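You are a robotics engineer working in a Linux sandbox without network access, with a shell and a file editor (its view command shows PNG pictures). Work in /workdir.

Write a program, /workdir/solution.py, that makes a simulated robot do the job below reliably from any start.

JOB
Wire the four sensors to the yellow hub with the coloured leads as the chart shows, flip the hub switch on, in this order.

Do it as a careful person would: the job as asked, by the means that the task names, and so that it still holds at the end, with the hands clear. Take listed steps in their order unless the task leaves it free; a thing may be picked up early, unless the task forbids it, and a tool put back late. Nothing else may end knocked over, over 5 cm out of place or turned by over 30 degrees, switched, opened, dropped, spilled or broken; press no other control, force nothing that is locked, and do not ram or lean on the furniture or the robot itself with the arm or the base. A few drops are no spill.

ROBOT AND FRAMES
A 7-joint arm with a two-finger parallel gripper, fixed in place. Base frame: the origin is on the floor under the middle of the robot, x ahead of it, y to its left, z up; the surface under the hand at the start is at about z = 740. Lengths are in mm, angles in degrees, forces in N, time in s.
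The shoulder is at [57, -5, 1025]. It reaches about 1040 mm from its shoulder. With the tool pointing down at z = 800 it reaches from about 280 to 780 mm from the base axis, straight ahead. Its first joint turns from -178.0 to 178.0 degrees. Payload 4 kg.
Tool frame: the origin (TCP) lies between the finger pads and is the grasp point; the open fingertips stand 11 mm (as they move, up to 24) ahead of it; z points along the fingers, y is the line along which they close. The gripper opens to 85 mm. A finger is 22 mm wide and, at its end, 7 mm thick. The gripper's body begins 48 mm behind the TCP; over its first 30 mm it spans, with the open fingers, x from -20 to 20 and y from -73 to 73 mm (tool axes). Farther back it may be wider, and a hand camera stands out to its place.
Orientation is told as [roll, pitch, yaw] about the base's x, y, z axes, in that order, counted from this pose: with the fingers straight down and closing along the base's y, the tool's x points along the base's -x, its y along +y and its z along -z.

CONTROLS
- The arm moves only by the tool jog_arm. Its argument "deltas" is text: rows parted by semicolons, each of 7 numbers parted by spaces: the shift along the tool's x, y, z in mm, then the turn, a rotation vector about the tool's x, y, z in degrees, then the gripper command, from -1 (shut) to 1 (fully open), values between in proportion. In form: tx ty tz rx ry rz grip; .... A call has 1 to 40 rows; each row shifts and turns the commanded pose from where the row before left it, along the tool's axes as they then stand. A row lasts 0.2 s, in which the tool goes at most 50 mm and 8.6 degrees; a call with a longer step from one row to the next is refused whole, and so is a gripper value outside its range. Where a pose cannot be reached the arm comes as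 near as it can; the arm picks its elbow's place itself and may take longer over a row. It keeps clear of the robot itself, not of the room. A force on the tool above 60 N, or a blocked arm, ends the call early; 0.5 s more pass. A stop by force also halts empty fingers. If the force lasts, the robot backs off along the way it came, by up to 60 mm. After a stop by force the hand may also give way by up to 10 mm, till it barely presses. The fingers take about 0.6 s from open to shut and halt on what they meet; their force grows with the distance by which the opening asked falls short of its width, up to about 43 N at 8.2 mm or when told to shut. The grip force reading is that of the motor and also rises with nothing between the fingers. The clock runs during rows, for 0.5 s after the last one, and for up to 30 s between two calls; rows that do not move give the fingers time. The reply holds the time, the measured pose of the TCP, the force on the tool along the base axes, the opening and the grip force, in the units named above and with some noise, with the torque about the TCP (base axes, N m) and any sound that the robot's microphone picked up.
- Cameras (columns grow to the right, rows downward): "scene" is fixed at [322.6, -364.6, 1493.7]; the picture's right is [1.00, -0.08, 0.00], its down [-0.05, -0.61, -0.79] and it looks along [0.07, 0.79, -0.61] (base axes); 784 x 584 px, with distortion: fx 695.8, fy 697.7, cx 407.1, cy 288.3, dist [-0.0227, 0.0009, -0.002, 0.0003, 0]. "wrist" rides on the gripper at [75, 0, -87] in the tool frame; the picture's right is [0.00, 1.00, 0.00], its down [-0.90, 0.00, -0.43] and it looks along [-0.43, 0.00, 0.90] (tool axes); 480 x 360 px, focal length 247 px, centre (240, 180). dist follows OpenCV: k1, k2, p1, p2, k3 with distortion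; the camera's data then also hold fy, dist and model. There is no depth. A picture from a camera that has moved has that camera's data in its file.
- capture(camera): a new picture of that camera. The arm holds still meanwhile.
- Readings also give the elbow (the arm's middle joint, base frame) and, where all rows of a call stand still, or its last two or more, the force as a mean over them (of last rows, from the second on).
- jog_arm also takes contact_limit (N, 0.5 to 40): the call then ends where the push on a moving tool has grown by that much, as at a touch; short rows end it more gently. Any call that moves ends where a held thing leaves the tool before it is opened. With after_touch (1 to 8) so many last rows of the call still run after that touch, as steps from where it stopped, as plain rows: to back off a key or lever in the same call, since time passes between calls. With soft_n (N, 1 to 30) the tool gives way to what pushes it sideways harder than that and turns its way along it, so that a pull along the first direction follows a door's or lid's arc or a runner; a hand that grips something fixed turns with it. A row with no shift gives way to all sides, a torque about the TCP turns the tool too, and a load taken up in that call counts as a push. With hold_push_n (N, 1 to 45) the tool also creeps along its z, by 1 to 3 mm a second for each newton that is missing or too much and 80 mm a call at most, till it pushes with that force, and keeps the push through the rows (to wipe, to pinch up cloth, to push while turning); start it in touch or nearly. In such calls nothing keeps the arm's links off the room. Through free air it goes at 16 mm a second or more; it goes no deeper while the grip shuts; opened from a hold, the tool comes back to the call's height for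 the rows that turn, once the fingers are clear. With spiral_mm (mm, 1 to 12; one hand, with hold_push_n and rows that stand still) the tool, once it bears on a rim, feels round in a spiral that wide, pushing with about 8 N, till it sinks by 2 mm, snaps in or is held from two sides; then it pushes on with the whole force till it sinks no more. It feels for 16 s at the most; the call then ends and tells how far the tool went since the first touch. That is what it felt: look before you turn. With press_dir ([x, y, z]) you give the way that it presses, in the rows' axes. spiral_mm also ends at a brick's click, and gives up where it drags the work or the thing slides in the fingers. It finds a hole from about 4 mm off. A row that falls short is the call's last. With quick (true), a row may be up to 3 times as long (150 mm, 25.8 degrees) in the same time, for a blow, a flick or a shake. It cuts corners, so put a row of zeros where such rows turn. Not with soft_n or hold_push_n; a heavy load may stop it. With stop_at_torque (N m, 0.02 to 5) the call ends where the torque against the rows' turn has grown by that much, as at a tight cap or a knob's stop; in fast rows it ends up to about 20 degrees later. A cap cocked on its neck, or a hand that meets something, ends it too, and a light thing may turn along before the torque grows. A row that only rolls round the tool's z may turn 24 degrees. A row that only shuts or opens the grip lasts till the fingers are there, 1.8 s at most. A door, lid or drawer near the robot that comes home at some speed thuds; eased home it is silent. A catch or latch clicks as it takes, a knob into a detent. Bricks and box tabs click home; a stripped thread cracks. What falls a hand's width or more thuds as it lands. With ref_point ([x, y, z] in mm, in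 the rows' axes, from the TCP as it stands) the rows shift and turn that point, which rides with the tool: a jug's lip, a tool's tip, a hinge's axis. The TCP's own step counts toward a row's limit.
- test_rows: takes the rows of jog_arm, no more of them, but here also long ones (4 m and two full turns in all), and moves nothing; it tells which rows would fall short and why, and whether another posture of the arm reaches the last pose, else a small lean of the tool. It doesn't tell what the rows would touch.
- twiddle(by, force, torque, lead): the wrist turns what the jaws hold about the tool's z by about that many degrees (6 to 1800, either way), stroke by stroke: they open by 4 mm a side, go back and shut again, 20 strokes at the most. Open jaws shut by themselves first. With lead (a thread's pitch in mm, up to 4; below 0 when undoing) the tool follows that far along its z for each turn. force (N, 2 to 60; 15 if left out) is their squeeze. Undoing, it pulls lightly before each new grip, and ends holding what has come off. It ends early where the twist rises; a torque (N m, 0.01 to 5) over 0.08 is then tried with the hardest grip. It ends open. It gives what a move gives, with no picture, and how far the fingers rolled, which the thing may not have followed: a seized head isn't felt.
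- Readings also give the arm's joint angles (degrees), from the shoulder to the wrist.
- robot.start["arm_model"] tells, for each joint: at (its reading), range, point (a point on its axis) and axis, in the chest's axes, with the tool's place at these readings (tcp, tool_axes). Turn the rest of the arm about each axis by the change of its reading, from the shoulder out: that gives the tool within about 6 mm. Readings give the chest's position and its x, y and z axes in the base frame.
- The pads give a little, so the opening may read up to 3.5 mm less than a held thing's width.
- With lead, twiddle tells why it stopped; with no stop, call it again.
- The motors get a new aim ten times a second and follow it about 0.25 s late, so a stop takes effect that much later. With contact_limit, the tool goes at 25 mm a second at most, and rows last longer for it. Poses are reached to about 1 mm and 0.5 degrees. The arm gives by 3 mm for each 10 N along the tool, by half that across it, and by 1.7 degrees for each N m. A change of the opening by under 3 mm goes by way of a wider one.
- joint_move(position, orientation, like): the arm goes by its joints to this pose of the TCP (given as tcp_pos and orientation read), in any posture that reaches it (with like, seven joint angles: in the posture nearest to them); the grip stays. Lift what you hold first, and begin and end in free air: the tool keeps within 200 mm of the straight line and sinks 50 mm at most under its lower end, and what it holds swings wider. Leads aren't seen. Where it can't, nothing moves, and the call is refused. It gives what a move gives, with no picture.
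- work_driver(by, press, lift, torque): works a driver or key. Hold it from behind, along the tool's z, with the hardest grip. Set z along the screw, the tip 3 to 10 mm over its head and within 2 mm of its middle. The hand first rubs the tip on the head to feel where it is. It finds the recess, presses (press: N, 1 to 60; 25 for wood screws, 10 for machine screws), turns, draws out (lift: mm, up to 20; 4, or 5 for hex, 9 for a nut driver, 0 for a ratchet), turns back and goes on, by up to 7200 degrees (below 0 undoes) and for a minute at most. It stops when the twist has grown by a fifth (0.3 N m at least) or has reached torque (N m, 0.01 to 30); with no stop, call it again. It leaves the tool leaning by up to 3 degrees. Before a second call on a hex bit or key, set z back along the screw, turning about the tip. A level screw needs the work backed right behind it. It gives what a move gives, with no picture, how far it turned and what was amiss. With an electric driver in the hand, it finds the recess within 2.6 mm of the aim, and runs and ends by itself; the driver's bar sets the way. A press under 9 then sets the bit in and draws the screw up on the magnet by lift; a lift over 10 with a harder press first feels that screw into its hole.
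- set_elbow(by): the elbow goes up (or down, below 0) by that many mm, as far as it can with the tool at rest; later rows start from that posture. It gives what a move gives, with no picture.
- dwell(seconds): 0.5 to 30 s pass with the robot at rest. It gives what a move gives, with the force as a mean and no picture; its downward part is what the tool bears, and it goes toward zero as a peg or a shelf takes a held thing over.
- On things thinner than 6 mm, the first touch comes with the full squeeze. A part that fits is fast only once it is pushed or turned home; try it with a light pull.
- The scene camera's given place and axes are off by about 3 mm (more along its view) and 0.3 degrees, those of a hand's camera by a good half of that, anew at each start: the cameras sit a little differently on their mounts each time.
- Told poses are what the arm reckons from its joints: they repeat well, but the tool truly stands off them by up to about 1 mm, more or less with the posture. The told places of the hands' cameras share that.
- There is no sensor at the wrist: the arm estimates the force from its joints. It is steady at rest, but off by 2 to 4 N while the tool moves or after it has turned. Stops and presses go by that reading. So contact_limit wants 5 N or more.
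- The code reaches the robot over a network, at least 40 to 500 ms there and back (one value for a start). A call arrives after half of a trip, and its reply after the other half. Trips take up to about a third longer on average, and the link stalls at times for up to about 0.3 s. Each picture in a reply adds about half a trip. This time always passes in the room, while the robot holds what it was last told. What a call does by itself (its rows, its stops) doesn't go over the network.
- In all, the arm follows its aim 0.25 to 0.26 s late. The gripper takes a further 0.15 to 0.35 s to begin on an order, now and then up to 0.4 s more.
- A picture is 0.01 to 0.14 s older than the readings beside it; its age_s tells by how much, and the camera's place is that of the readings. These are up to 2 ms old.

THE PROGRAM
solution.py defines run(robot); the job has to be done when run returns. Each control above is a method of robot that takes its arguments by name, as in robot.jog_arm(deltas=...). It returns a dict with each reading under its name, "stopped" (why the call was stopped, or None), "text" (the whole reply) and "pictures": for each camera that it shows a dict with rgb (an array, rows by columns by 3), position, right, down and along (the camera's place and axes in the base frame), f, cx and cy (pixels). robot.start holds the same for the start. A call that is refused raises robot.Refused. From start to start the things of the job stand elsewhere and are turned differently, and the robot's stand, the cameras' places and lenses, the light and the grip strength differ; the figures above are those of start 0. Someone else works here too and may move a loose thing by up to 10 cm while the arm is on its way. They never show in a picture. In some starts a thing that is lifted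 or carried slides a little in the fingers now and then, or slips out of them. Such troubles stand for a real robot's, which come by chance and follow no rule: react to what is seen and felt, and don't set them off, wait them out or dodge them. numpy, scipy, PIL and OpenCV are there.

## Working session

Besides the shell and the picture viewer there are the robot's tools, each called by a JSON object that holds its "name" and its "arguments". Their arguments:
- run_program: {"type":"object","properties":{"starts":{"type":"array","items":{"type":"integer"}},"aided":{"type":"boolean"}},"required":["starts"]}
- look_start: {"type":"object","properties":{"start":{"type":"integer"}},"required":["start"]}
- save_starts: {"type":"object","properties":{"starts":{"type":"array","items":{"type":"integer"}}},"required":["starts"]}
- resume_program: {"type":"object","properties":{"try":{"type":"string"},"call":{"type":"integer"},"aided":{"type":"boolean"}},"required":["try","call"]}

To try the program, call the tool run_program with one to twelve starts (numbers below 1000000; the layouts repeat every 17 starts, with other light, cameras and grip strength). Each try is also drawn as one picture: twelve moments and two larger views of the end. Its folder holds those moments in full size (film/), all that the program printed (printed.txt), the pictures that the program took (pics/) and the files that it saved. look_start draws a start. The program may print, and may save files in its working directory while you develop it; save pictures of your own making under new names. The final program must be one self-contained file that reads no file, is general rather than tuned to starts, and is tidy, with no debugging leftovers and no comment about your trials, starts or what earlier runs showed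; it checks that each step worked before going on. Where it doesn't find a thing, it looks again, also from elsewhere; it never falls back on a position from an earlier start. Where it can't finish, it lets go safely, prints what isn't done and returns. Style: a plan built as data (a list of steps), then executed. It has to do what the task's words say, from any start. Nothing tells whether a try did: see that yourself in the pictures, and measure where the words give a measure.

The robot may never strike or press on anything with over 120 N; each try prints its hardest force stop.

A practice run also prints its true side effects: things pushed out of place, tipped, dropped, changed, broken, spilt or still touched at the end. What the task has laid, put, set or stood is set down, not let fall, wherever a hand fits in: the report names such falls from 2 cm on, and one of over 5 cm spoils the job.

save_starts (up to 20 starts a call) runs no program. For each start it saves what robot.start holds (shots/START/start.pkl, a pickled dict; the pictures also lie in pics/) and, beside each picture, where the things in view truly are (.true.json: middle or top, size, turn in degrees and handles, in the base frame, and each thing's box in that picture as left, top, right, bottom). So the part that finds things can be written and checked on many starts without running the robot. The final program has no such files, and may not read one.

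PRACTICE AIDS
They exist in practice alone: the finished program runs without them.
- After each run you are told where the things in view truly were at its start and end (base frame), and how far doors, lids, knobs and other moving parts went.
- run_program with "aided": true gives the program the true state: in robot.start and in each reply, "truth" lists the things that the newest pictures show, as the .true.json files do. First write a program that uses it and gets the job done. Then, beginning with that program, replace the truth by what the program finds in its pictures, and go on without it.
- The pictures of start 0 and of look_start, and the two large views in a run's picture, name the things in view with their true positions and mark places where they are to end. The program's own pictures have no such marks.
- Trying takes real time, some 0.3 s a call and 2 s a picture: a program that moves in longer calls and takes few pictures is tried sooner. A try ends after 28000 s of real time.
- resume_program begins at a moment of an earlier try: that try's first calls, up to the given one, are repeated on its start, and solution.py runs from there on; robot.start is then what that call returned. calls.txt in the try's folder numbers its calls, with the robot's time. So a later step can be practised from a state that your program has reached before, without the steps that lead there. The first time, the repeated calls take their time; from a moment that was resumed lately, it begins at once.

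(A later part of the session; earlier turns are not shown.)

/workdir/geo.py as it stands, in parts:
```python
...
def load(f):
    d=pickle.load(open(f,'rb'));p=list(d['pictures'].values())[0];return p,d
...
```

```bash
cd /workdir && cat src/d_leads.py src/d_plan.py
```

```text
# ---------------------------------------------------------------- the hand's shape

def fingertip(opening):
    """How far the fingertips stand ahead of the TCP; they swing forward as they close."""
    return np.sqrt(57.5 ** 2 - (opening / 2 - 5.7) ** 2) - 33.3


def hand_boxes(opening):
    """Boxes in the tool's frame round the fingers and their links."""
    tip, pad = fingertip(opening), opening / 2
    parts = [(11, pad, pad + 8, 0, 38), (9, pad, pad + 13, 8, 22), (9, pad, pad + 17, 22, 38),
             (14, pad, pad + 32, 38, 58), (20, pad, pad + 15, 38, 58), (20, 0.6 * pad, pad + 15, 50, 90),
             (14, pad, max(pad + 32, 62), 58, 100)]
    return [((-half, min(side * inner, side * outer), tip - top), (half, max(side * inner, side * outer), tip - foot))
            for half, inner, outer, foot, top in parts for side in (-1, 1)]


PALM_BOX = ((-38, -44, -150), (38, 44, -62))
CAMERA_BOX = ((30, -25, -125), (100, 25, -70))
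WRIST_BOX = ((-47, -47, -350), (85, 47, -130))


def gap_to_boxes(points, boxes):
    """Each point's distance from the nearest box."""
    low, high = np.array(boxes, float).transpose(1, 0, 2)
    outside = np.maximum(np.maximum(low - points[:, None], points[:, None] - high), 0.0)
    return np.linalg.norm(outside, axis=2).min(1)


# ---------------------------------------------------------------- seeing the leads

@dataclass
class Plug:
    colour: str
    at: np.ndarray
    yaw: float
    pitch: float = 0.0
    quality: float = 1.0

    @property
    def pose(self):
        return Pose(self.at, heading(self.yaw, self.pitch))


def plug_pattern():
    """Points on and round a plug, weighted by whether its colour belongs there."""
    def over_top(places):
        return np.array([(x, PLUG_RADIUS * np.sin(a), PLUG_RADIUS * np.cos(a)) for x in places for a in (-0.6, 0, 0.6)])

    body = np.linspace(-12, 4, 7)
    groups = [(grid(body, (-6.2, -5, 5, 6.2), [0]), 0.35), (over_top((-12, -8, -4, 0)), 0.1), (over_top((2.5, 4.8)), 0.2),
              (grid((-24, -21, -18), (-2.8, 0, 2.8), [0]), 0.2), (grid((-38, -34, -30), [0], [0]), 0.15),
              (grid(body, (-10.5, -8.5, 8.5, 10.5), [0]), -0.45), (over_top((7.2, 10)), -0.25),
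              (grid((-34, -30, -26, -22), (-6.5, 6.5), [0]), -0.3)]
    points = np.vstack([group for group, _ in groups])
    return points, np.concatenate([np.full(len(group), weight / len(group)) for group, weight in groups])


PLUG_POINTS, PLUG_WEIGHTS = plug_pattern()


class LeadView:
    """A hand camera's view, with how much each pixel looks like each lead."""

    def __init__(self, view, hand, opening):
        self.view = view
        hidden = np.zeros(view.rgb.shape[:2], np.uint8)
        shapes = [hand.outward(corners(box)) for box in hand_boxes(opening) + [((-38, -44, -75), (38, 44, -55))]]
        for shape in shapes + [corners(box) for box in RIG_BOXES + [((60, -600, 0), (300, 600, 0))]]:
            cv2.fillConvexPoly(hidden, cv2.convexHull(self._outline(shape)), 1)
        self.clear = 1.0 - cv2.dilate(hidden, np.ones((5, 5))).astype(np.float32)

        rgb = cv2.GaussianBlur(view.rgb.astype(np.float32), (0, 0), 0.7)
        bench = grid(np.arange(-260, -30, 8), np.arange(-290, 330, 8), [0])
        bench = view.sample(rgb, bench)[view.sample(self.clear, bench) > 0.99]
        r, g, b = cv2.split(rgb / np.median(bench if len(bench) > 20 else rgb.reshape(-1, 3), axis=0))
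        warmth = 3.0 * (r - b) / (r + g + b + 0.3)
        hue = (g - b) / np.maximum(r - b, 0.01)
        wide, middling, narrow = (np.ones((2 * int(half * view.focal[0] / view.camera.at[2] + spare) + 1,) * 2)
                                  for half, spare in ((13, 0), (3.5, 2), (2.0, 0.5)))
        warm, cool = (cv2.morphologyEx(np.maximum(sign * warmth, 0), cv2.MORPH_TOPHAT, wide) for sign in (1, -1))
        self.likeness = {"yellow": ramp(warm, 0.12, 0.7) * ramp(hue, 0.5, 0.6),
                         "orange": ramp(warm, 0.15, 1.0) * ramp(hue, 0.6, 0.5), "blue": ramp(cool, 0.2, 1.0)}

        # Unlike a shadow, a black cable is narrow, and a black plug is cooler in tint than the table.
        coloured = ramp(sum(self.likeness.values()), 0.25, 0.55)
        light = np.maximum(np.maximum(r, g), b)
        thin, thick = (1.0 - light / np.maximum(cv2.morphologyEx(np.minimum(cv2.medianBlur(light, 3), 1.1),
                                                                 cv2.MORPH_CLOSE, kernel), 0.05)
                       for kernel in (middling, wide))
        tint = ramp(-cv2.GaussianBlur(warmth, (0, 0), 1.0), 0.0, 0.12)
        dark = np.maximum(ramp(thin, 0.15, 0.5) * ramp(light, 0.8, 0.6), ramp(thick + 0.25 * tint, 0.45, 0.75))
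        self.likeness["black"] = cv2.morphologyEx(dark * (1.0 - cv2.dilate(coloured, narrow)), cv2.MORPH_CLOSE, narrow)
        self.in_sight = {colour: self.clear * np.clip(1.0 - coloured + 3.0 * self.likeness[colour], 0.0, 1.0)
                         for colour in COLOURS}

    def _outline(self, shape):
        """The pixels of a convex shape's corners, cut off just in front of the camera."""
        depth = self.view.camera.inward(shape)[:, 2] - 10.0
        cuts = [a + (b - a) * da / (da - db) for a, da in zip(shape, depth) if da > 0
                for b, db in zip(shape, depth) if db < 0]
        points = np.array(list(shape[depth >= 0]) + cuts)
        return np.round(self.view.project(points)).astype(np.int32) if len(points) else np.full((1, 2), -9, np.int32)

    def sample(self, colour, points):
        """The likeness to a lead at these points, and whether they are in clear sight."""
        return self.view.sample(self.likeness[colour], points), self.view.sample(self.in_sight[colour], points)


def plug_score(views, colour, pose):
    points = pose.outward(PLUG_POINTS)
    likeness, clear = np.array([view.sample(colour, points) for view in views]).transpose(1, 0, 2)
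    return PLUG_WEIGHTS @ (((likeness * clear).sum(0) + 0.003) / (clear.sum(0) + 0.01))


def fit_plug(views, colour, at, yaw):
    """Fits a plug lying on the table; with several views it may also rest on something."""
    flat, quality = polish(lambda v: plug_score(views, colour, Pose(vec(v[0], v[1], PLUG_RADIUS), heading(v[2]))),
                           vec(at[0], at[1], yaw), (2, 2, 6))
    plug = Plug(colour, vec(flat[0], flat[1], PLUG_RADIUS), wrap(flat[2]), 0.0, quality)
    if len(views) > 1:
        free, better = polish(lambda v: plug_score(views, colour, Pose(v[:3], heading(*v[3:]))),
                              vec(*plug.at, plug.yaw, 0), (1, 1, 3, 3, 8))
        if better > quality + 0.05 and free[2] > PLUG_RADIUS + 1.5:
            plug = Plug(colour, free[:3], wrap(free[3]), free[4], better)
    return plug


def find_plugs(views, colour):
    """The loose plugs of one colour, best first."""
    spots = []
    for lead_view in views:
        scale = lead_view.view.focal[0] / lead_view.view.camera.at[2]
        bulk = cv2.GaussianBlur(lead_view.likeness[colour] * lead_view.clear, (0, 0), 4.0 * scale)
        rows, columns = np.nonzero((bulk > 0.42) & (bulk == cv2.dilate(bulk, np.ones((int(12 * scale),) * 2))))
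        spots += zip(bulk[rows, columns], lead_view.view.at_height(np.column_stack([columns, rows]), PLUG_RADIUS))
    tried, plugs = [], []
    for _, spot in sorted(spots, key=lambda item: -item[0]):
        if len(tried) < 14 and all(np.linalg.norm(spot - other) > 8 for other in tried):
            tried.append(spot)
            guesses = [(spot + ahead * heading(yaw)[:, 0], yaw) for yaw in range(0, 360, 12) for ahead in (0, 6, 12)]
            plugs.append(fit_plug(views, colour, *max(
                guesses, key=lambda guess: plug_score(views, colour, Pose(guess[0], heading(guess[1]))))))
    kept = []
    for plug in sorted(plugs, key=lambda item: -item.quality):
        body = plug.pose.outward(-6 * X)
        if plug.quality > 0.42 and all(np.linalg.norm(body - other.pose.outward(-6 * X)) > 12 for other in kept):
            kept.append(plug)
    return kept


def trace_lead(views, colour):
    """Points on a lead: each of its pixels, at the height where the other views show the lead too."""
    heights = np.arange(CABLE_RADIUS, 60.0, 1.5)
    clouds = [np.zeros((0, 3))]
    for this in views:
        pixels = np.argwhere(this.likeness[colour] * this.clear > 0.48)[:, ::-1]
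        pixels = pixels[::len(pixels) // 2500 + 1]
        if len(pixels) < 20:
            continue
        points = np.stack([this.view.at_height(pixels, z) for z in heights], axis=1)
        agreement = np.mean([likeness * clear + 0.4 * (1.0 - clear) for likeness, clear in
                             (other.sample(colour, points) for other in views if other is not this)], axis=0)
        pooled = agreement[cKDTree(pixels).query(pixels, 20)[1]].mean(1)
        best = (ndimage.gaussian_filter1d(pooled, 1.0, axis=1) - 0.002 * heights).argmax(1)
        each = np.arange(len(pixels))
        clouds.append(points[each, best][agreement[each, best] > 0.38])
    return np.vstack(clouds)


class Bench:
    """What a few views show of the loose plugs and of the leads."""

    def __init__(self, views, seated):
        self.views = views
        self.seated = [seated_plug(socket, colour) for socket, colour in seated.items()]
        self.leads = {colour: trace_lead(views, colour) for colour in COLOURS}
        self.plugs = []
        for colour in COLOURS:
            loose = 2 - list(seated.values()).count(colour)
            if loose:
                self.plugs += [plug for plug in find_plugs(views, colour) if not self._is_seated(plug)][:loose]

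    def _is_seated(self, plug):
        """Whether a seated plug of its colour stands before this one in all views that show it."""
        body = plug.pose.outward(-6 * X)
        views = [each.view for each in self.views if each.sample(plug.colour, body[None])[1][0] > 0.5]
        return any(all(np.linalg.norm(view.at_height(view.project(body), SOCKET_Z) - other.at + 8 * X) < 16
                       for view in views) for other in self.seated if other.colour == plug.colour)

    def cables_near(self, plug):
        """Per colour, the points of leads round a plug, other than the plug itself and its own cable's start."""
        near = {}
        for colour, points in self.leads.items():
            ahead, aside, _ = plug.pose.inward(points).T
            itself = (np.abs(aside) < 10.5) & (np.abs(ahead) < PLUG_HALF + 6) & (points[:, 2] < plug.at[2] + 11)
            if colour == plug.colour:
                itself |= (ahead < 0) & (np.abs(aside) < 10.5 + 0.3 * np.maximum(-ahead - PLUG_HALF, 0))
            elif colour != "black":
                itself &= ahead > 5
            near[colour] = points[~itself & (np.hypot(ahead, aside) < 60)]
        return near

    def solids(self, plug):
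        """Points on the rig and on all plugs but this one."""
        others = [other for other in self.plugs + self.seated if np.linalg.norm(other.at - plug.at) > 5]
        return np.vstack([RIG_SKIN] + [other.pose.outward(PLUG_SKIN) for other in others])


def seated_plug(socket, colour):
    return Plug(colour, vec(SEATED_X, SOCKETS[socket], SOCKET_Z), 0.0)


def shows_seated(views, socket, colour):
    """Whether the views show the tail of a plug of this colour standing out of the socket."""
    tail = seated_plug(socket, colour).pose.outward(grid(np.arange(-34, -17, 2), [0], [0]))
    return np.median([view.sample(colour, tail)[0].mean() for view in views]) > 0.45


RIG_SKIN = np.vstack([grid(*(np.linspace(a, b, int((b - a) / 6) + 2) for a, b in zip(*box))) for box in RIG_BOXES])
RIG_SKIN = RIG_SKIN[(RIG_SKIN[:, 0] < FACE_X + 1) | (RIG_SKIN[:, 2] > 75) | (np.abs(RIG_SKIN[:, 0] - 18) < 0.5)]
PLUG_SKIN = np.array([(x, radius * np.sin(a), radius * np.cos(a)) for a in np.arange(8) * np.pi / 4 for x, radius in
                      ((-26, 3.5), (-20, 4.5), (-14, 7), (-8, 7), (-2, 7), (4, 7), (10, 7), (16, 7), (21, 2), (26, 2))])


# ---------------------------------------------------------------- choosing what to do

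@dataclass
class Grasp:
    hand: Pose
    opening: float
    cost: float


def grasp_pose(plug, lean, back, aside, floor):
    """The hand round a plug, with the closed fingertips `floor` above the table."""
    backward = abs(plug.yaw) > 100
    axes = tool_axes(plug.yaw + 180 * backward, lean)
    point = plug.pose.outward(vec(back, aside, 0))
    sink = (point[2] - floor - 11 * abs(axes[2, 0])) / -axes[2, 2]
    return Pose(point - (fingertip(2 * PLUG_RADIUS) - sink) * axes[:, 2], axes)


def room_for_hand(hand, opening, solids):
    boxes = hand_boxes(opening) + [PALM_BOX, CAMERA_BOX, WRIST_BOX]
    return gap_to_boxes(hand.inward(solids), boxes).min(initial=50.0)


def cable_in_jaws(hand, opening, cables, floor, views):
    """Roughly how many mm of cable the fingers would land on or take between them."""
    caught = 0.0
    for points in cables.values():
        x, y, z = hand.inward(points).T
        outer = opening / 2 + 8 + 0.25 * np.clip(fingertip(opening) - z - 6, 0, 32)
        weight = ramp(np.minimum(11 - np.abs(x), outer - np.abs(y)), -2.0, 1.0)
        if weight.any():
            lies_under = floor > 2 * CABLE_RADIUS and np.median(points[weight > 0, 2]) < 7.0
            caught += weight.sum() * (0.01 if lies_under else 1.0)
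    pixel = np.mean([each.view.camera.at[2] / each.view.focal[0] for each in views])
    return caught * pixel ** 2 / (len(views) * 2 * CABLE_RADIUS)


def plan_grasp(plug, bench):
    """The best way to take a plug, or None if the rig or other plugs leave the hand no room."""
    solids = bench.solids(plug)
    solids = solids[np.linalg.norm((solids - plug.at)[:, :2], axis=1) < 130]
    cables = bench.cables_near(plug)
    ahead, aside, up = plug.pose.inward(np.vstack(list(cables.values()))).T
    covered = min(np.count_nonzero((np.abs(aside) < 16) & (np.abs(ahead) < 30) & (up > 3)) / 40.0, 2.0)
    rest = plug.at[2] - PLUG_RADIUS
    grasps = []
    for lean, back, floor, price in ((0, -4, 1.3, 0.0), (0, -8, 1.3, 0.3), (0, 1, 1.3, 0.5), (12, -5, 1.1, 0.6),
                                     (0, -4, 4.6, 1.2), (24, -3, 0.8, 1.5)):
        for opening, shift, extra in ((28, 0, 0.0), (21, 0, 0.3), (21, -2, 0.6), (21, 2, 0.6)):
            hand = grasp_pose(plug, lean, back, shift, max(floor, rest + 1.0))
            room = room_for_hand(hand, opening, solids)
            if room > 1.5:
                caught = cable_in_jaws(hand, opening, cables, max(floor, rest + 1.0), bench.views)
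                grasps.append(Grasp(hand, opening, price + extra + covered + 0.6 * caught + 0.3 * max(5 - room, 0)))
    return min(grasps, key=lambda grasp: grasp.cost, default=None)


def in_lane(place, socket):
    """How badly (0 to 1) a lead hanging out of `socket` would hinder taking a plug that lies at `place`."""
    reach = np.interp(place[0], (-110, -80), (45, 60))
    return float(ramp(np.abs(place[1] - SOCKETS[socket]), reach, reach - 22) * ramp(place[0], -260, -190))


def rank_moves(bench, open_sockets):
    """(cost, plug, socket, plugs that it would bury) for every plug that can be taken, cheapest first."""
    moves = []
    for plug in bench.plugs:
        grasp = plan_grasp(plug, bench)
        if grasp is None:
            continue
        others = [other for other in bench.plugs if other is not plug]
        sockets = [socket for socket, colour in open_sockets.items() if colour == plug.colour]
        for socket in sockets:
            harm = [in_lane(other.at, socket) for other in others]
            twist = any((plug.at[1] - mate.at[1]) * (SOCKETS[socket] - SOCKETS[second]) < 0
                        for mate in others if mate.colour == plug.colour for second in sockets)
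            cost = (grasp.cost + 5.0 * sum(harm) + 4.0 * twist + abs(plug.at[1] - SOCKETS[socket]) / 300
                    - float(ramp(plug.at[0], -110, -60)) - 0.5 * (len(sockets) == 1))
            moves.append((cost, plug, socket, [other for other, each in zip(others, harm) if each > 0.5]))
    return sorted(moves, key=lambda move: move[0])


def parking_place(plug, bench):
    """A free place near `plug` to lay it, out of the way of the leads that hang or will hang from the rig."""
    others = [points for colour, points in bench.leads.items() if colour != plug.colour]
    clutter = cKDTree(np.vstack(others + [bench.solids(plug)])[:, :2])

    def cost(place):
        room = clutter.query(place[:2] + grid((-30, -15, 0, 15), [0], [0])[:, :2], 4)[0][:, -1].min()
        return (0.3 * max(30 - room, 0) + 4.0 * sum(in_lane(place, socket) for socket in bench.lanes)
                + np.linalg.norm(place - plug.at) / 100)

    return min(grid((-95, -115, -135, -160), np.arange(-280, 301, 10), [PLUG_RADIUS]), key=cost)


def knob_angle(view):
    red = cv2.GaussianBlur(yellow_and_red(view.rgb)[1], (0, 0), 1.5)
    bar = grid((-15, -12, -9, 9, 12, 15), (-4, 4), [KNOB_TOP - 1])
    beside = grid((-4, 0, 4), (-15, -12, 12, 15), [KNOB_TOP - 1])
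    return max(np.arange(-60.0, 61.0, 3.0), key=lambda yaw: view.sample(red, bar @ heading(yaw).T).mean()
               - 0.5 * view.sample(red, beside @ heading(yaw).T).mean())
```

```bash
cd /workdir && cat src/e_arm.py src/f_job.py src/z_debug.py
```

```text
# ---------------------------------------------------------------- the arm

class Arm:
    """Moves the hand through poses given in `frame`, and keeps track of the commanded pose."""

    def __init__(self, robot):
        self.robot = robot
        self.reply = robot.start
        self.frame = self.mount = BASE
        self.aim = self._measured()
        self.opening = min(robot.start["width"], FULL_OPENING)
        self.sounds = ""

    def _measured(self):
        turn = Rotation.from_euler("xyz", self.reply["orientation"], degrees=True)
        return Pose(vec(*self.reply["tcp_pos"]), turn.as_matrix() @ TOOL_DOWN)

    @property
    def pose(self):
        return self.frame.inverse() @ self._measured()

    @property
    def target(self):
        return self.frame.inverse() @ self.aim

    @property
    def force(self):
        return vec(*self.reply["contact_force"]) @ self.frame.axes

    @property
    def width(self):
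        return self.reply["width"]

    def picture(self, camera="wrist"):
        return self.robot.capture(camera=camera)["pictures"][camera]

    def view(self):
        return View(self.picture(), self.frame, self.mount)

    def jog(self, rows, **options):
        """Runs rows of shifts and turns; False if they were cut short."""
        grip = 2.0 * self.opening / FULL_OPENING - 1.0
        for first in range(0, len(rows), 40):
            text = ";".join(" ".join(f"{v:.4f}" for v in (*row, grip)) for row in rows[first:first + 40])
            self.reply = self.robot.jog_arm(deltas=text, **options)
            self.sounds += f" {self.reply.get('heard') or ''}"
            if self.reply["stopped"]:
                self.aim = self._measured()
                return False
        return True

    def push(self, *poses, speed=200.0, **options):
        """Leads the commanded pose along straight lines, whether or not the hand can follow."""
        rows = []
        for pose in poses:
            step = self.target.inverse() @ pose
            turn = Rotation.from_matrix(step.axes).as_rotvec(degrees=True)
            count = int(max(np.linalg.norm(step.at) / (0.2 * speed), np.linalg.norm(turn) / 8.0)) + 1
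            rows += [(*Rotation.from_rotvec(-turn * i / count, degrees=True).apply(step.at / count), *turn / count)
                     for i in range(count)]
            self.aim = self.frame @ pose
        return self.jog(rows + [np.zeros(6)], **options)

    def move(self, *poses, **options):
        """Goes through free air; True if the hand arrived."""
        self.push(*poses, **options)
        if not self._near(self.target, 1.2, 0.6):
            self.jog([np.zeros(6)])
            self.aim = self._measured()
        return self._near(poses[-1], 3.0, 2.0)

    def _near(self, pose, distance, angle):
        miss = pose.inverse() @ self.pose
        return np.linalg.norm(miss.at) < distance and np.degrees(Rotation.from_matrix(miss.axes).magnitude()) < angle

    def reach(self, *poses, **options):
        if not (self.move(*poses, **options) or self._near(poses[-1], 10.0, 5.0) and self.move(poses[-1], **options)):
            raise Trouble("the hand did not get where it was sent")

    def grip(self, opening):
        self.opening = opening
        self.jog([np.zeros(6)] * 2)

    def take_posture(self, pose):
        """Goes to `pose` with the elbow out and the wrist flipped, which leaves the last joint mid-range."""
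        goal = self.frame @ pose
        bearing = np.degrees(np.arctan2(goal.at[1], goal.at[0]))
        angles = Rotation.from_matrix(goal.axes @ TOOL_DOWN).as_euler("xyz", degrees=True)
        try:
            self.reply = self.robot.joint_move(position=goal.at.tolist(), orientation=angles.tolist(),
                                               like=[float(bearing) - 30, 30, -60, 90, -150, -85, -35])
        except self.robot.Refused:
            return False
        self.aim = self._measured()
        return self._near(pose, 5.0, 3.0)


# ---------------------------------------------------------------- the job

REST = hand_at(-180, 0, 300)
SURVEY = [hand_at(*pose) for pose in ((-130, 0, 200, 0, 25), (-90, -150, 110, 0, 25), (-80, -207, 80),
                                      (-90, -60, 110, -35, 10), (-80, 0, 80), (-90, 60, 110, 35, 10),
                                      (-80, 207, 80), (-90, 150, 110, 0, 25))]
CHART_VIEWS = [hand_at(x, y, z, 0, 28) for x, z in ((0, 360), (20, 320)) for y in (-20, -100, 60)]
OVERVIEW = [hand_at(-190, 120, 270), hand_at(-130, 0, 280), hand_at(-190, -120, 270)]
CLEAR_Z = 125.0


@dataclass
class Job:
    arm: Arm
    wiring: dict = field(default_factory=dict)
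    seated: dict = field(default_factory=dict)
    parkings: int = 0

    @property
    def open_sockets(self):
        return {socket: colour for socket, colour in self.wiring.items() if socket not in self.seated}

    # -- looking

    def lead_view(self):
        return LeadView(self.arm.view(), self.arm.pose, self.arm.width)

    def scan(self, poses):
        """Looks at the bench from each pose, the nearest end first."""
        arm = self.arm
        if np.linalg.norm(poses[-1].at - arm.pose.at) < np.linalg.norm(poses[0].at - arm.pose.at):
            poses = poses[::-1]
        arm.opening = FULL_OPENING
        views = []
        for pose in poses:
            arm.move(pose)
            views.append(self.lead_view())
        bench = Bench(views, self.seated)
        bench.lanes = list(self.wiring)
        return bench

    def scan_closely(self, place):
        x = min(place[0], -50)
        return self.scan([hand_at(x + dx, place[1] + dy, CLEAR_Z) for dx, dy in ((-20, 55), (20, 0), (-20, -55))])

    def locate_rig(self):
        arm = self.arm
        arm.frame = BASE
        frame = find_rig(View(arm.picture("scene"))) or find_rig(arm.view())
        start = np.degrees(np.arctan2(arm.pose.at[1], arm.pose.at[0]))
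        for bearing in start + vec(0, 30, 60, -30, -60):
            if frame is None and arm.take_posture(Pose(np.zeros(3), heading(bearing)) @ hand_at(470, 0, 1120)):
                frame = find_rig(arm.view()) or find_rig(View(arm.picture("scene")))
        if frame is None:
            raise Trouble("the hub is not in sight")
        arm.frame = frame
        if not any(arm.take_posture(REST.shifted(by)) for by in (0 * Z, 80 * Z, 80 * Z - 80 * Y, 80 * Z + 80 * Y)):
            raise Trouble("the arm cannot take its working posture")
        arm.reach(REST)
        closer = find_rig(View(arm.picture()))
        if closer is None:
            raise Trouble("the hub is not where it seemed to be")
        arm.frame = closer

    def feel_table(self, place):
        """The table's height under `place`, from a light touch of the fingertips."""
        arm = self.arm
        arm.opening = 2 * PLUG_RADIUS
        level = hand_at(place[0], place[1], fingertip(arm.opening))
        arm.reach(level.shifted(100 * Z), level.shifted(22 * Z))
        arm.push(level.shifted(5 * Z), contact_limit=10)
        touched = not arm.push(level.shifted(-10 * Z), speed=4, contact_limit=7)
        height = arm.pose.at[2] - level.at[2]
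        arm.reach(level.shifted(100 * Z))
        return height if touched else np.inf

    def measure_rig(self):
        arm = self.arm
        pictures = []
        for pose in SURVEY:
            arm.reach(pose)
            pictures.append(arm.picture())
        arm.frame, arm.mount = calibrate(pictures, arm.frame, 5.0)
        clutter = cKDTree(np.vstack(list(self.scan(OVERVIEW).leads.values()))[:, :2])
        heights = []
        for middle in (-90, 90, 0, 180):
            places = grid(np.arange(-170, -85, 10), middle + np.arange(-60, 61, 10), [0])
            heights.append(self.feel_table(places[clutter.query(places[:, :2], 4)[0][:, -1].argmax()]))
            low = sorted(heights)[:2]
            if len(low) == 2 and low[1] < low[0] + 1.2:
                arm.frame, arm.mount = calibrate(pictures, arm.frame.shifted(np.mean(low) * Z), 0.02)
                return
        raise Trouble("the table's height could not be felt")

    def read_chart(self):
        readings = []
        self.arm.reach(REST)
        for pose in CHART_VIEWS:
            self.arm.move(pose)
            wiring = read_wiring(self.arm.view())
            if wiring and wiring in readings:
                self.wiring = {socket: colour for colour, ends in wiring.items() for socket in ends}
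                print("The chart shows", ", ".join(f"{c}: {a} to {b}" for c, (a, b) in wiring.items()))
                return
            readings.append(wiring)
        raise Trouble("the chart could not be read")

    # -- handling a plug

    def take(self, plug, grasp):
        """Closes the fingers on a plug; gives the plug's pose in the hand."""
        arm = self.arm
        back = -grasp.hand.axes[:, 2]
        arm.opening = grasp.opening
        arm.reach(grasp.hand.shifted(100 * back), grasp.hand.shifted(55 * back))
        now = fit_plug([self.lead_view()], plug.colour, plug.at, plug.yaw)
        if now.quality < 0.4 or abs(plug.pose.inward(now.at)[1]) > 2.5:
            raise Trouble(f"the {plug.colour} plug has moved")
        if not arm.move(grasp.hand, contact_limit=12):
            raise Trouble(f"the fingers met something beside the {plug.colour} plug")
        arm.grip(0.0)
        if not self.holds_plug():
            raise Trouble(f"the fingers closed to {arm.width} mm, not on the {plug.colour} plug alone")
        held = arm.pose.inverse() @ plug.pose
        along = held.axes[:, 0] * (1, 0, 1) / np.linalg.norm(held.axes[::2, 0])
        across = -np.sign(along[0]) * Y
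        return Pose(held.at * (1, 0, 1), np.column_stack([along, across, np.cross(along, across)]))

    def holds_plug(self):
        return abs(self.arm.width - 2 * PLUG_RADIUS + 0.7) < 1.8

    def carry(self, held, place):
        """Lifts the held plug no higher than the sockets and brings it, pin forward, to or over `place`."""
        arm = self.arm
        now = arm.pose @ held
        height = SOCKET_Z + 2
        way = [now.shifted(4 * Z)]
        pin_x = now.outward(PLUG_HALF * X)[0]
        if pin_x > FACE_X - 12:
            way.append(way[-1].shifted((FACE_X - 12 - pin_x) * X))
        low, high = sorted((now.at[1], place[1]))
        crosses = any(low - 30 < SOCKETS[socket] < high + 30 for socket in self.seated)
        lane_x = -150.0 if crosses else -85.0
        way.append(Pose(vec(*way[-1].at[:2], height), now.axes))
        way.append(Pose(vec(min(way[-1].at[0], lane_x), now.at[1], height), now.axes))
        way.append(Pose(vec(min(place[0], lane_x), place[1], height), np.eye(3)))
        way.append(Pose(vec(place[0], place[1], SOCKET_Z), np.eye(3)))
        arrived = arm.move(*(pose @ held.inverse() for pose in way), speed=70)
        if not self.holds_plug():
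            raise Trouble("the plug slipped out of the fingers")
        if not arrived:
            raise Trouble("the plug could not be carried to its place")

    def lay_down(self, held, place):
        self.carry(held, place)
        self.arm.move(Pose(place + 0.5 * Z, np.eye(3)) @ held.inverse(), contact_limit=8)
        self.let_go()

    def let_go(self):
        arm = self.arm
        if arm.opening < 21:
            arm.grip(max(25.0, arm.width + 8))
        here = arm.pose
        if here.at[2] < CLEAR_Z - 5:
            arm.move(here.shifted(here.axes[:, 2] * (CLEAR_Z - here.at[2]) / here.axes[2, 2]), speed=100)

    def insert(self, held, socket):
        """Pushes the held plug home; True once it is fast there."""
        arm = self.arm
        home = Pose(vec(SEATED_X, SOCKETS[socket], SOCKET_Z), np.eye(3)) @ held.inverse()
        before = home.shifted(-(PIN_LENGTH + 4) * X)
        arm.reach(before, speed=30)
        arm.sounds = ""
        arm.push(home.shifted(10 * X), speed=5, contact_limit=18)
        if "snap" not in arm.sounds:
            arm.move(before, speed=15)
            arm.jog([np.zeros(6)] * 5, hold_push_n=20, spiral_mm=6, press_dir=(X @ home.axes).tolist())
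        arm.push(arm.pose)
        if "snap" in arm.sounds:
            return True
        arm.move(before.shifted(-10 * X), speed=15)
        return False

    def handle_plug(self, bench, plug, socket):
        """Takes a plug and seats it in `socket`, or parks it if there is none."""
        close = self.scan_closely(plug.at)
        found = [each for each in close.plugs if each.colour == plug.colour and each.quality > 0.55
                 and np.linalg.norm(each.at - plug.at) < 20]
        if not found:
            raise Trouble(f"the {plug.colour} plug is not where it was seen")
        grasp = plan_grasp(found[0], close)
        if grasp is None or grasp.cost > 5:
            raise Trouble(f"the {plug.colour} plug is hemmed in")
        held = self.take(found[0], grasp)
        if socket:
            self.lead_view()
            self.carry(held, vec(SEATED_X - 25, SOCKETS[socket], SOCKET_Z))
            self.lead_view()
            if self.insert(held, socket):
                self.seated[socket] = plug.colour
                self.let_go()
                return
        self.lay_down(held, parking_place(plug, bench))

    def seat_plugs(self, count):
        """Works until `count` plugs are seated."""
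        while len(self.seated) < count:
            bench = self.scan(OVERVIEW)
            moves = rank_moves(bench, self.open_sockets)
            if not moves:
                raise Trouble("no loose plug can be taken")
            _, plug, socket, buried = moves[0]
            if buried and self.parkings < 6:
                self.parkings += 1
                plug, socket = buried[0], None
            self.handle_plug(bench, plug, socket)

    # -- the switch

    def look_at_knob(self):
        self.arm.opening = FULL_OPENING
        self.arm.reach(hand_at(-15, 0, 160))
        return knob_angle(self.arm.view())

    def switch_on(self):
        arm = self.arm
        angle = self.look_at_knob()
        height = KNOB_TOP - 13 + fingertip(12)
        arm.opening = 36.0
        arm.reach(hand_at(0, 0, height + 25, angle))
        arm.reach(hand_at(0, 0, height, angle), contact_limit=12)
        arm.grip(0.0)
        arm.push(hand_at(0, 0, height, angle - 45), hand_at(0, 0, height, KNOB_ON))
        arm.grip(36.0)
        arm.move(hand_at(0, 0, height + 25, KNOB_ON), speed=60)
        if abs(self.look_at_knob() - KNOB_ON) > 12:
            raise Trouble("the knob does not point at ON")

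    def withdraw(self):
        self.let_go()
        self.arm.move(REST)


@dataclass
class Step:
    title: str
    action: callable
    arguments: tuple = ()
    tries: int = 3


PLAN = [Step("find the hub", Job.locate_rig),
        Step("measure the sockets and the table", Job.measure_rig),
        Step("read the chart", Job.read_chart),
        *(Step(f"seat plug {n} of 8", Job.seat_plugs, (n,), tries=3) for n in range(1, 9)),
        Step("switch the hub on", Job.switch_on),
        Step("take the hand away", Job.withdraw)]


def carry_out(job, step):
    for _ in range(step.tries):
        try:
            step.action(job, *step.arguments)
            return True
        except (Trouble, job.arm.robot.Refused) as trouble:
            print(f"{step.title}: {trouble}")
            job.let_go()
    return False


def run(robot):
    job = Job(Arm(robot))
    for number, step in enumerate(PLAN):
        if not carry_out(job, step):
            print("Not done:", "; ".join(left.title for left in PLAN[number:]))
            return
    print("Done: the sensors are wired as the chart shows and the hub is switched on.")


# ======== development wrapper
import pickle, time as _time, functools
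_LOG=open('log.txt','w'); _REC=[]; _S={'n':0,'truth':None}
np.set_printoptions(suppress=True,precision=1,linewidth=220)
def _log(*a): print(*a,file=_LOG,flush=True)
def _yaw(R): return float(np.degrees(np.arctan2(R[1,0],R[0,0])))
def _pl(p): return f'{p.colour[:3]}{p.at} y{p.yaw:.0f} p{p.pitch:.0f} q{p.quality:.2f}'
class _Robot:
    def __init__(s,r): s.r=r; s.start=r.start; s.Refused=r.Refused
    def __getattr__(s,k):
        def call(**kw):
            r=getattr(s.r,k)(**kw); _S['n']+=1
            if 'truth' in r and k=='capture': _S['truth']=r['truth']
            if k=='capture': _S['pic']=r['pictures'][kw['camera']]
            return r
        return call
def _truth(arm,colour):
    return ' '.join(f"T{arm.frame.inward(t['centre'])} y{wrap(t['yaw']+90-_yaw(arm.frame.axes)):.0f} t{t.get('tilt')}" for t in (_S['truth'] or []) if t['name']==colour+' plug')
def _wrap(owner,name,after):
    get=(lambda:globals()[name]) if owner is None else (lambda:getattr(owner,name))
    try: f=get()
    except (KeyError,AttributeError): return
    @functools.wraps(f)
    def g(*a,**k):
        r=f(*a,**k); after(r,*a,**k); return r
    if owner is None: globals()[name]=g
    else: setattr(owner,name,g)
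def _before(owner,name,fn):
    f=getattr(owner,name,None)
    if f is None: return
    def g(*a,**k):
        fn(*a,**k)
        try: return f(*a,**k)
        except Trouble as e:
            _log('!! TROUBLE in',name,e); raise
    setattr(owner,name,g)
def _jog(r,arm,rows,**o):
    l=arm.reply
    if arm.pose.at[2]<120 or l['stopped'] or l.get('heard'):
        _log(f"    jog#{_S['n']} t{l['t']} {arm.pose.at} r{Rotation.from_matrix(arm.pose.axes@TOOL_DOWN).as_euler('xyz',degrees=True)} F{arm.force} Mz{l['moment'][2]} w{l['width']}",list(o),l.get('heard') or '',(l['stopped'] or '')[:150])
_wrap(Arm,'jog',_jog)
def _lv(r,job):
    r.n=_S['n']; a=job.arm
    ok,png=cv2.imencode('.png',_S['pic']['rgb'])
    _REC.append(dict(kind='view',n=r.n,pic={**_S['pic'],'rgb':png},frame=(a.frame.at,a.frame.axes),mount=(a.mount.at,a.mount.axes),hand=(a.pose.at,a.pose.axes),width=a.width,truth=_S['truth']))
    if a.width<20: _log(f'  view#{r.n} in hand',_truth(a,_S.get('colour','')))
_wrap(Job,'lead_view',_lv)
def _scan(b,job,poses,*a,**k):
    _REC.append(dict(kind='scan',ns=[v.n for v in b.views],seated=dict(job.seated)))
    _log(f'scan#{b.views[0].n}',' | '.join(_pl(p) for p in b.plugs))
_wrap(Job,'scan',_scan)
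_wrap(None,'rank_moves',lambda r,*a,**k:_log('  moves',[(round(float(m[0]),1),m[1].colour[:3],int(m[1].at[1]),m[2],len(m[3])) for m in r[:7]]))
_wrap(None,'calibrate',lambda r,*a:_log('calib',r[0].at,round(_yaw(r[0].axes),2),r[1].at))
_wrap(None,'parking_place',lambda r,*a,**k:_log('  park at',r))
_wrap(None,'knob_angle',lambda r,*a:_log('knob',r))
_wrap(Job,'feel_table',lambda r,*a:_log('table',round(r,2)))
def _tk(job,plug,g,*a):
    _S['colour']=plug.colour
    _log('  take',_pl(plug),'open',g.opening,'cost %.1f'%g.cost,g.hand.at,'lean %.0f'%np.degrees(np.arcsin(-g.hand.axes[2,0])),_truth(job.arm,plug.colour))
_before(Job,'take',_tk)
_before(Job,'handle_plug',lambda job,b,p,s,*a:_log(f"HANDLE#{_S['n']}",_pl(p),'->',s))
_before(Job,'insert',lambda job,h,s,*a:_log('  insert',s,'held',h.at))
_wrap(Job,'insert',lambda r,job,h,s,*a:_log('  inserted',r,(job.arm.pose@h).at-vec(SEATED_X,SOCKETS[s],SOCKET_Z)))
_run=run
def run(robot):
    try: _run(_Robot(robot))
    finally:
        pickle.dump(_REC,open('rec.pkl','wb')); _LOG.close()
```

```bash
cd /workdir && tail -n +150 runs/009_start0/log.txt; ls runs/009_start0 runs/009_start0/film; ls runs/009_start0/pics | tail -20; cat src/c_chart.py; cat vw.py
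```

```text
scan#256 blu[-80.6  74.7   7. ] y8 p0 q0.95 | bla[-137.9   90.4    7. ] y59 p0 q0.83
  take blu[-80.6  74.7   7. ] y8 p0 q0.95 open 28 cost 0.7 [-84.6  74.1  25.5] lean -0 T[-81.4  74.9   6.9] y8 t90 T[-42.4 -60.1  44.9] y0 t90
    jog#261 t346.3 [-84.9  74.1  79.9] r[-0.2  0.   8. ] F[-0.3  0.4  1.3] Mz0.26 w28.4 []  
    jog#263 t349.4 [-84.2  73.5  25. ] r[-0.1  0.   8. ] F[-1.3 -0.8 -0.7] Mz-0.01 w28.4 ['contact_limit']  
    jog#264 t350.7 [-84.2  73.5  25.2] r[-0.1 -0.1  8. ] F[-1.6 -0.5 -0.4] Mz-0.03 w13.9 []  
  view#265 in hand T[-80.7  74.2   6.9] y8 t90 T[-42.4 -60.1  44.9] y0 t90
    jog#266 t354.6 [-71.1 180.3  63.7] r[-0.2 -0.1  0.1] F[-1.2 -2.1  1.1] Mz-0.05 w13.9 []  
  view#267 in hand T[-68.  180.3  44.9] y0 t90 T[-42.4 -60.1  44.9] y0 t90
  insert MID held [-3.7  0.  18.2]
    jog#268 t355.9 [-60.5 179.9  63.5] r[-0.2 -0.1  0.1] F[-1.8 -0.8  1.2] Mz-0.17 w13.9 []  
    jog#269 t361.4 [-45.7 179.7  63.8] r[-0.4  0.8  0.2] F[-0.7  0.3 -0.7] Mz-0.05 w13.9 ['contact_limit'] snap stopped in row 25: the force on the tool changed by as much as was asked; the commanded pose now lies on the row's line, as far along as the tool got
    jog#270 t362.4 [-45.8 179.8  63.7] r[-0.5  0.8  0.2] F[-0.3  0.3 -0.5] Mz-0.04 w13.9 []  
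  inserted True [ 0.7 -0.3 -0.6]
    jog#271 t363.7 [-45.7 179.7  63.8] r[-0.5  0.8  0.2] F[ 0.2  0.4 -0.5] Mz-0.04 w25.7 []  
scan#274 bla[-164.6  148.2    7. ] y66 p0 q0.80
  moves [(6.9, 'bla', 148, '2', 0)]
HANDLE#278 bla[-164.6  148.2    7. ] y66 p0 q0.80 -> 2
scan#280 bla[-164.   148.5    7. ] y63 p0 q0.73
!! TROUBLE in handle_plug the black plug is hemmed in
scan#286 bla[-164.3  149.     7. ] y66 p0 q0.80
  moves [(6.3, 'bla', 149, '2', 0)]
HANDLE#290 bla[-164.3  149.     7. ] y66 p0 q0.80 -> 2
scan#292 bla[-163.9  148.4    7. ] y63 p0 q0.76
!! TROUBLE in handle_plug the black plug is hemmed in
scan#298 bla[-164.4  148.6    7. ] y65 p0 q0.80
  moves [(7.0, 'bla', 148, '2', 0)]
HANDLE#303 bla[-164.4  148.6    7. ] y65 p0 q0.80 -> 2
scan#306 bla[-163.6  148.7    7. ] y63 p0 q0.76
!! TROUBLE in handle_plug the black plug is hemmed in
runs/009_start0:
calls.txt
film
film.png
log.txt
pics
printed.txt
rec.pkl
solution.py

runs/009_start0/film:
00_0s.png
01_23s.png
02_39s.png
03_62s.png
04_87s.png
05_108s.png
06_142s.png
07_168s.png
08_221s.png
09_274s.png
10_328s.png
11_400s.png
327_wrist.json
327_wrist.png
329_wrist.json
329_wrist.png
332_wrist.json
332_wrist.png
334_wrist.json
334_wrist.png
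336_wrist.json
336_wrist.png
338_wrist.json
338_wrist.png
341_wrist.json
341_wrist.png
344_wrist.json
344_wrist.png
346_wrist.json
346_wrist.png
348_wrist.json
348_wrist.png
# ---------------------------------------------------------------- reading the chart

# The share of the paper's red, green and blue that each ink takes away.
INKS = {"yellow": (-0.1, 0.08, 0.7), "blue": (0.7, 0.5, 0.0), "black": (0.7, 0.7, 0.7), "orange": (-0.1, 0.4, 0.7)}
# Where the diagram draws each socket, in widths of its yellow hub, to the left of that hub's middle.
TERMINALS = {"LOW": 0.948, "MID": 0.733, "HIGH": -0.733, "TOP": -0.948,
             **{name: y / 250.0 for name, y in PORTS.items()}}
CHART_PLANE = Pose(vec(200, 0, 133), heading(0, -35))


def ink_below(sheet, middle, along, name, size):
    """The colour of the wire that leaves the diagram's socket `name` downward, or None."""
    down = vec(-along[1], along[0])
    strip = (middle - TERMINALS[name] * size * along + np.linspace(-0.06, 0.06, 19)[None, :, None] * size * along
             + np.linspace(0.1, 0.3, 32)[:, None, None] * size * down)
    strip = cv2.remap(sheet, strip.astype(np.float32), None, cv2.INTER_LINEAR)
    paper = strip[strip.min(2) >= np.percentile(strip.min(2), 80)].mean(0)
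    taken = 1.0 - strip / np.maximum(paper, 1.0)
    edge = np.flatnonzero(np.median(taken.max(2), axis=1) < 0.25)
    if len(edge) == 0 or not 2 < edge[0] < 26:
        return None
    wire = ndimage.uniform_filter1d(taken[edge[0] + 2:edge[0] + 6].mean(0), 3, axis=0)
    wire = wire[np.linalg.norm(wire, axis=1).argmax()]
    if np.linalg.norm(wire) < 0.25:
        return None
    return max(INKS, key=lambda colour: np.dot(wire, INKS[colour]) / np.linalg.norm(INKS[colour]))


def read_wiring(view):
    """The chart's wiring as {colour: (sensor, hub port)}, or None if it is not all legible."""
    points = np.arange(350, -350, -1)[None, :, None] * Y + np.arange(220, -80, -1)[:, None, None] * Z
    sheet = view.sample(view.rgb.astype(np.float32), CHART_PLANE.outward(points))
    block = ndimage.binary_fill_holes(yellow_and_red(sheet)[0] > 0.5).astype(np.uint8)
    block = cv2.morphologyEx(cv2.morphologyEx(block, cv2.MORPH_CLOSE, np.ones((1, 15))),
                             cv2.MORPH_OPEN, np.ones((25, 25)))
    outlines = cv2.findContours(block, cv2.RETR_EXTERNAL, cv2.CHAIN_APPROX_SIMPLE)[0]
    for outline in sorted(outlines, key=cv2.contourArea, reverse=True):
        box = cv2.boxPoints(cv2.minAreaRect(outline)).astype(float)
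        side = max(box[1] - box[0], box[2] - box[1], key=np.linalg.norm)
        size = np.linalg.norm(side)
        inks = {name: ink_below(sheet, box.mean(0), side * np.sign(side[0]) / size, name, size) for name in TERMINALS}
        wiring = {colour: tuple(name for name in TERMINALS if inks[name] == colour) for colour in COLOURS}
        if all(len(ends) == 2 and ends[0] in SENSORS and ends[1] in PORTS for ends in wiring.values()):
            return wiring
    return None


import sys,pickle,cv2,numpy as np
out=sys.argv[1];sc=float(sys.argv[2]);cols=int(sys.argv[3])
ims=[]
for f in sys.argv[4:]:
    if f.endswith('.pkl'):
        d=pickle.load(open(f,'rb'));im=list(d['pictures'].values())[0]['rgb'][:,:,::-1].copy()
    else: im=cv2.imread(f)
    im=cv2.resize(im,(int(480*sc),int(360*sc)),interpolation=cv2.INTER_CUBIC)
    cv2.putText(im,f.split('/')[-1],(5,15),0,.5,(0,255,0),1)
    ims.append(im)
while len(ims)%cols:ims.append(ims[0]*0)
cv2.imwrite(out,np.vstack([np.hstack(ims[i:i+cols]) for i in range(0,len(ims),cols)]))
```

View /workdir/runs/009_start0/film.png

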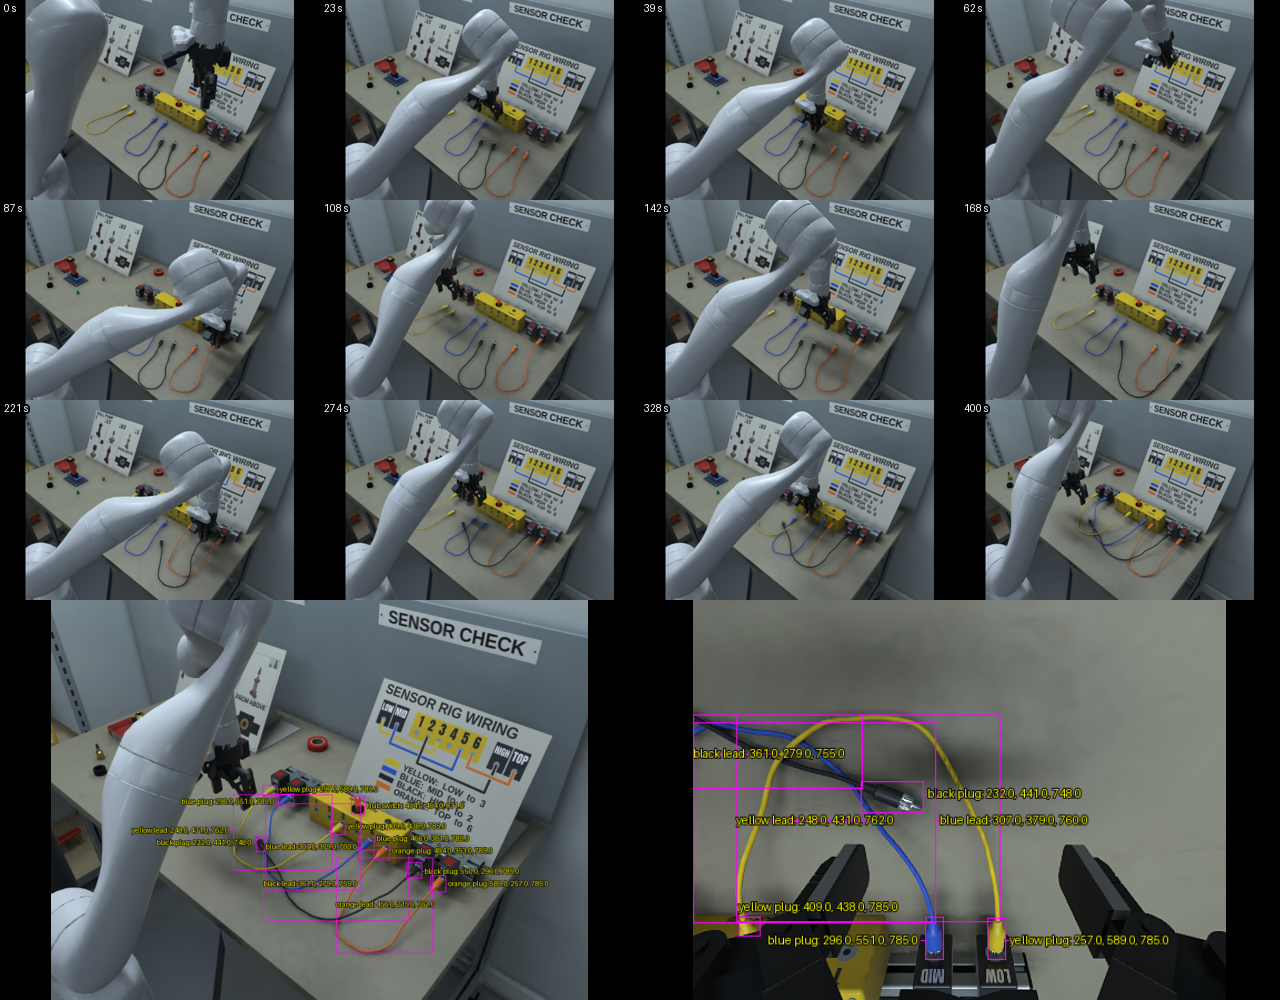

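```bash
cd /workdir && cat > rv.py <<'E'
import sys,pickle,cv2,numpy as np
# rv.py run out scale cols n...   (montage of recorded views; 'mid' = middle view of each scan)
run,out,sc,cols=sys.argv[1],sys.argv[2],float(sys.argv[3]),int(sys.argv[4])
R=pickle.load(open(run+'/rec.pkl','rb'))
V={r['n']:r for r in R if r['kind']=='view'}
ns=sys.argv[5:]
if ns==['over']: ns=[s['ns'][1] for s in R if s['kind']=='scan' and V[s['ns'][1]]['hand'][0][2]>200]
elif ns==['close']: ns=[s['ns'][1] for s in R if s['kind']=='scan' and V[s['ns'][1]]['hand'][0][2]<200]
elif ns==['hand']: ns=[n for n,v in V.items() if v['width']<20]
ims=[]
for n in map(int,ns):
    im=cv2.imdecode(V[n]['pic']['rgb'],1)[:,:,::-1].copy()
    im=cv2.resize(im,(int(480*sc),int(360*sc)),interpolation=cv2.INTER_CUBIC)
    cv2.putText(im,str(n),(5,15),0,.5,(0,255,0),1); ims.append(im)
while len(ims)%cols:ims.append(ims[0]*0)
cv2.imwrite(out,np.vstack([np.hstack(ims[i:i+cols]) for i in range(0,len(ims),cols)]))
E
python3 rv.py runs/009_start0 v/a.png 1 4 over; python3 rv.py runs/009_start0 v/b.png 1 4 hand
```

```text
(no output)
```

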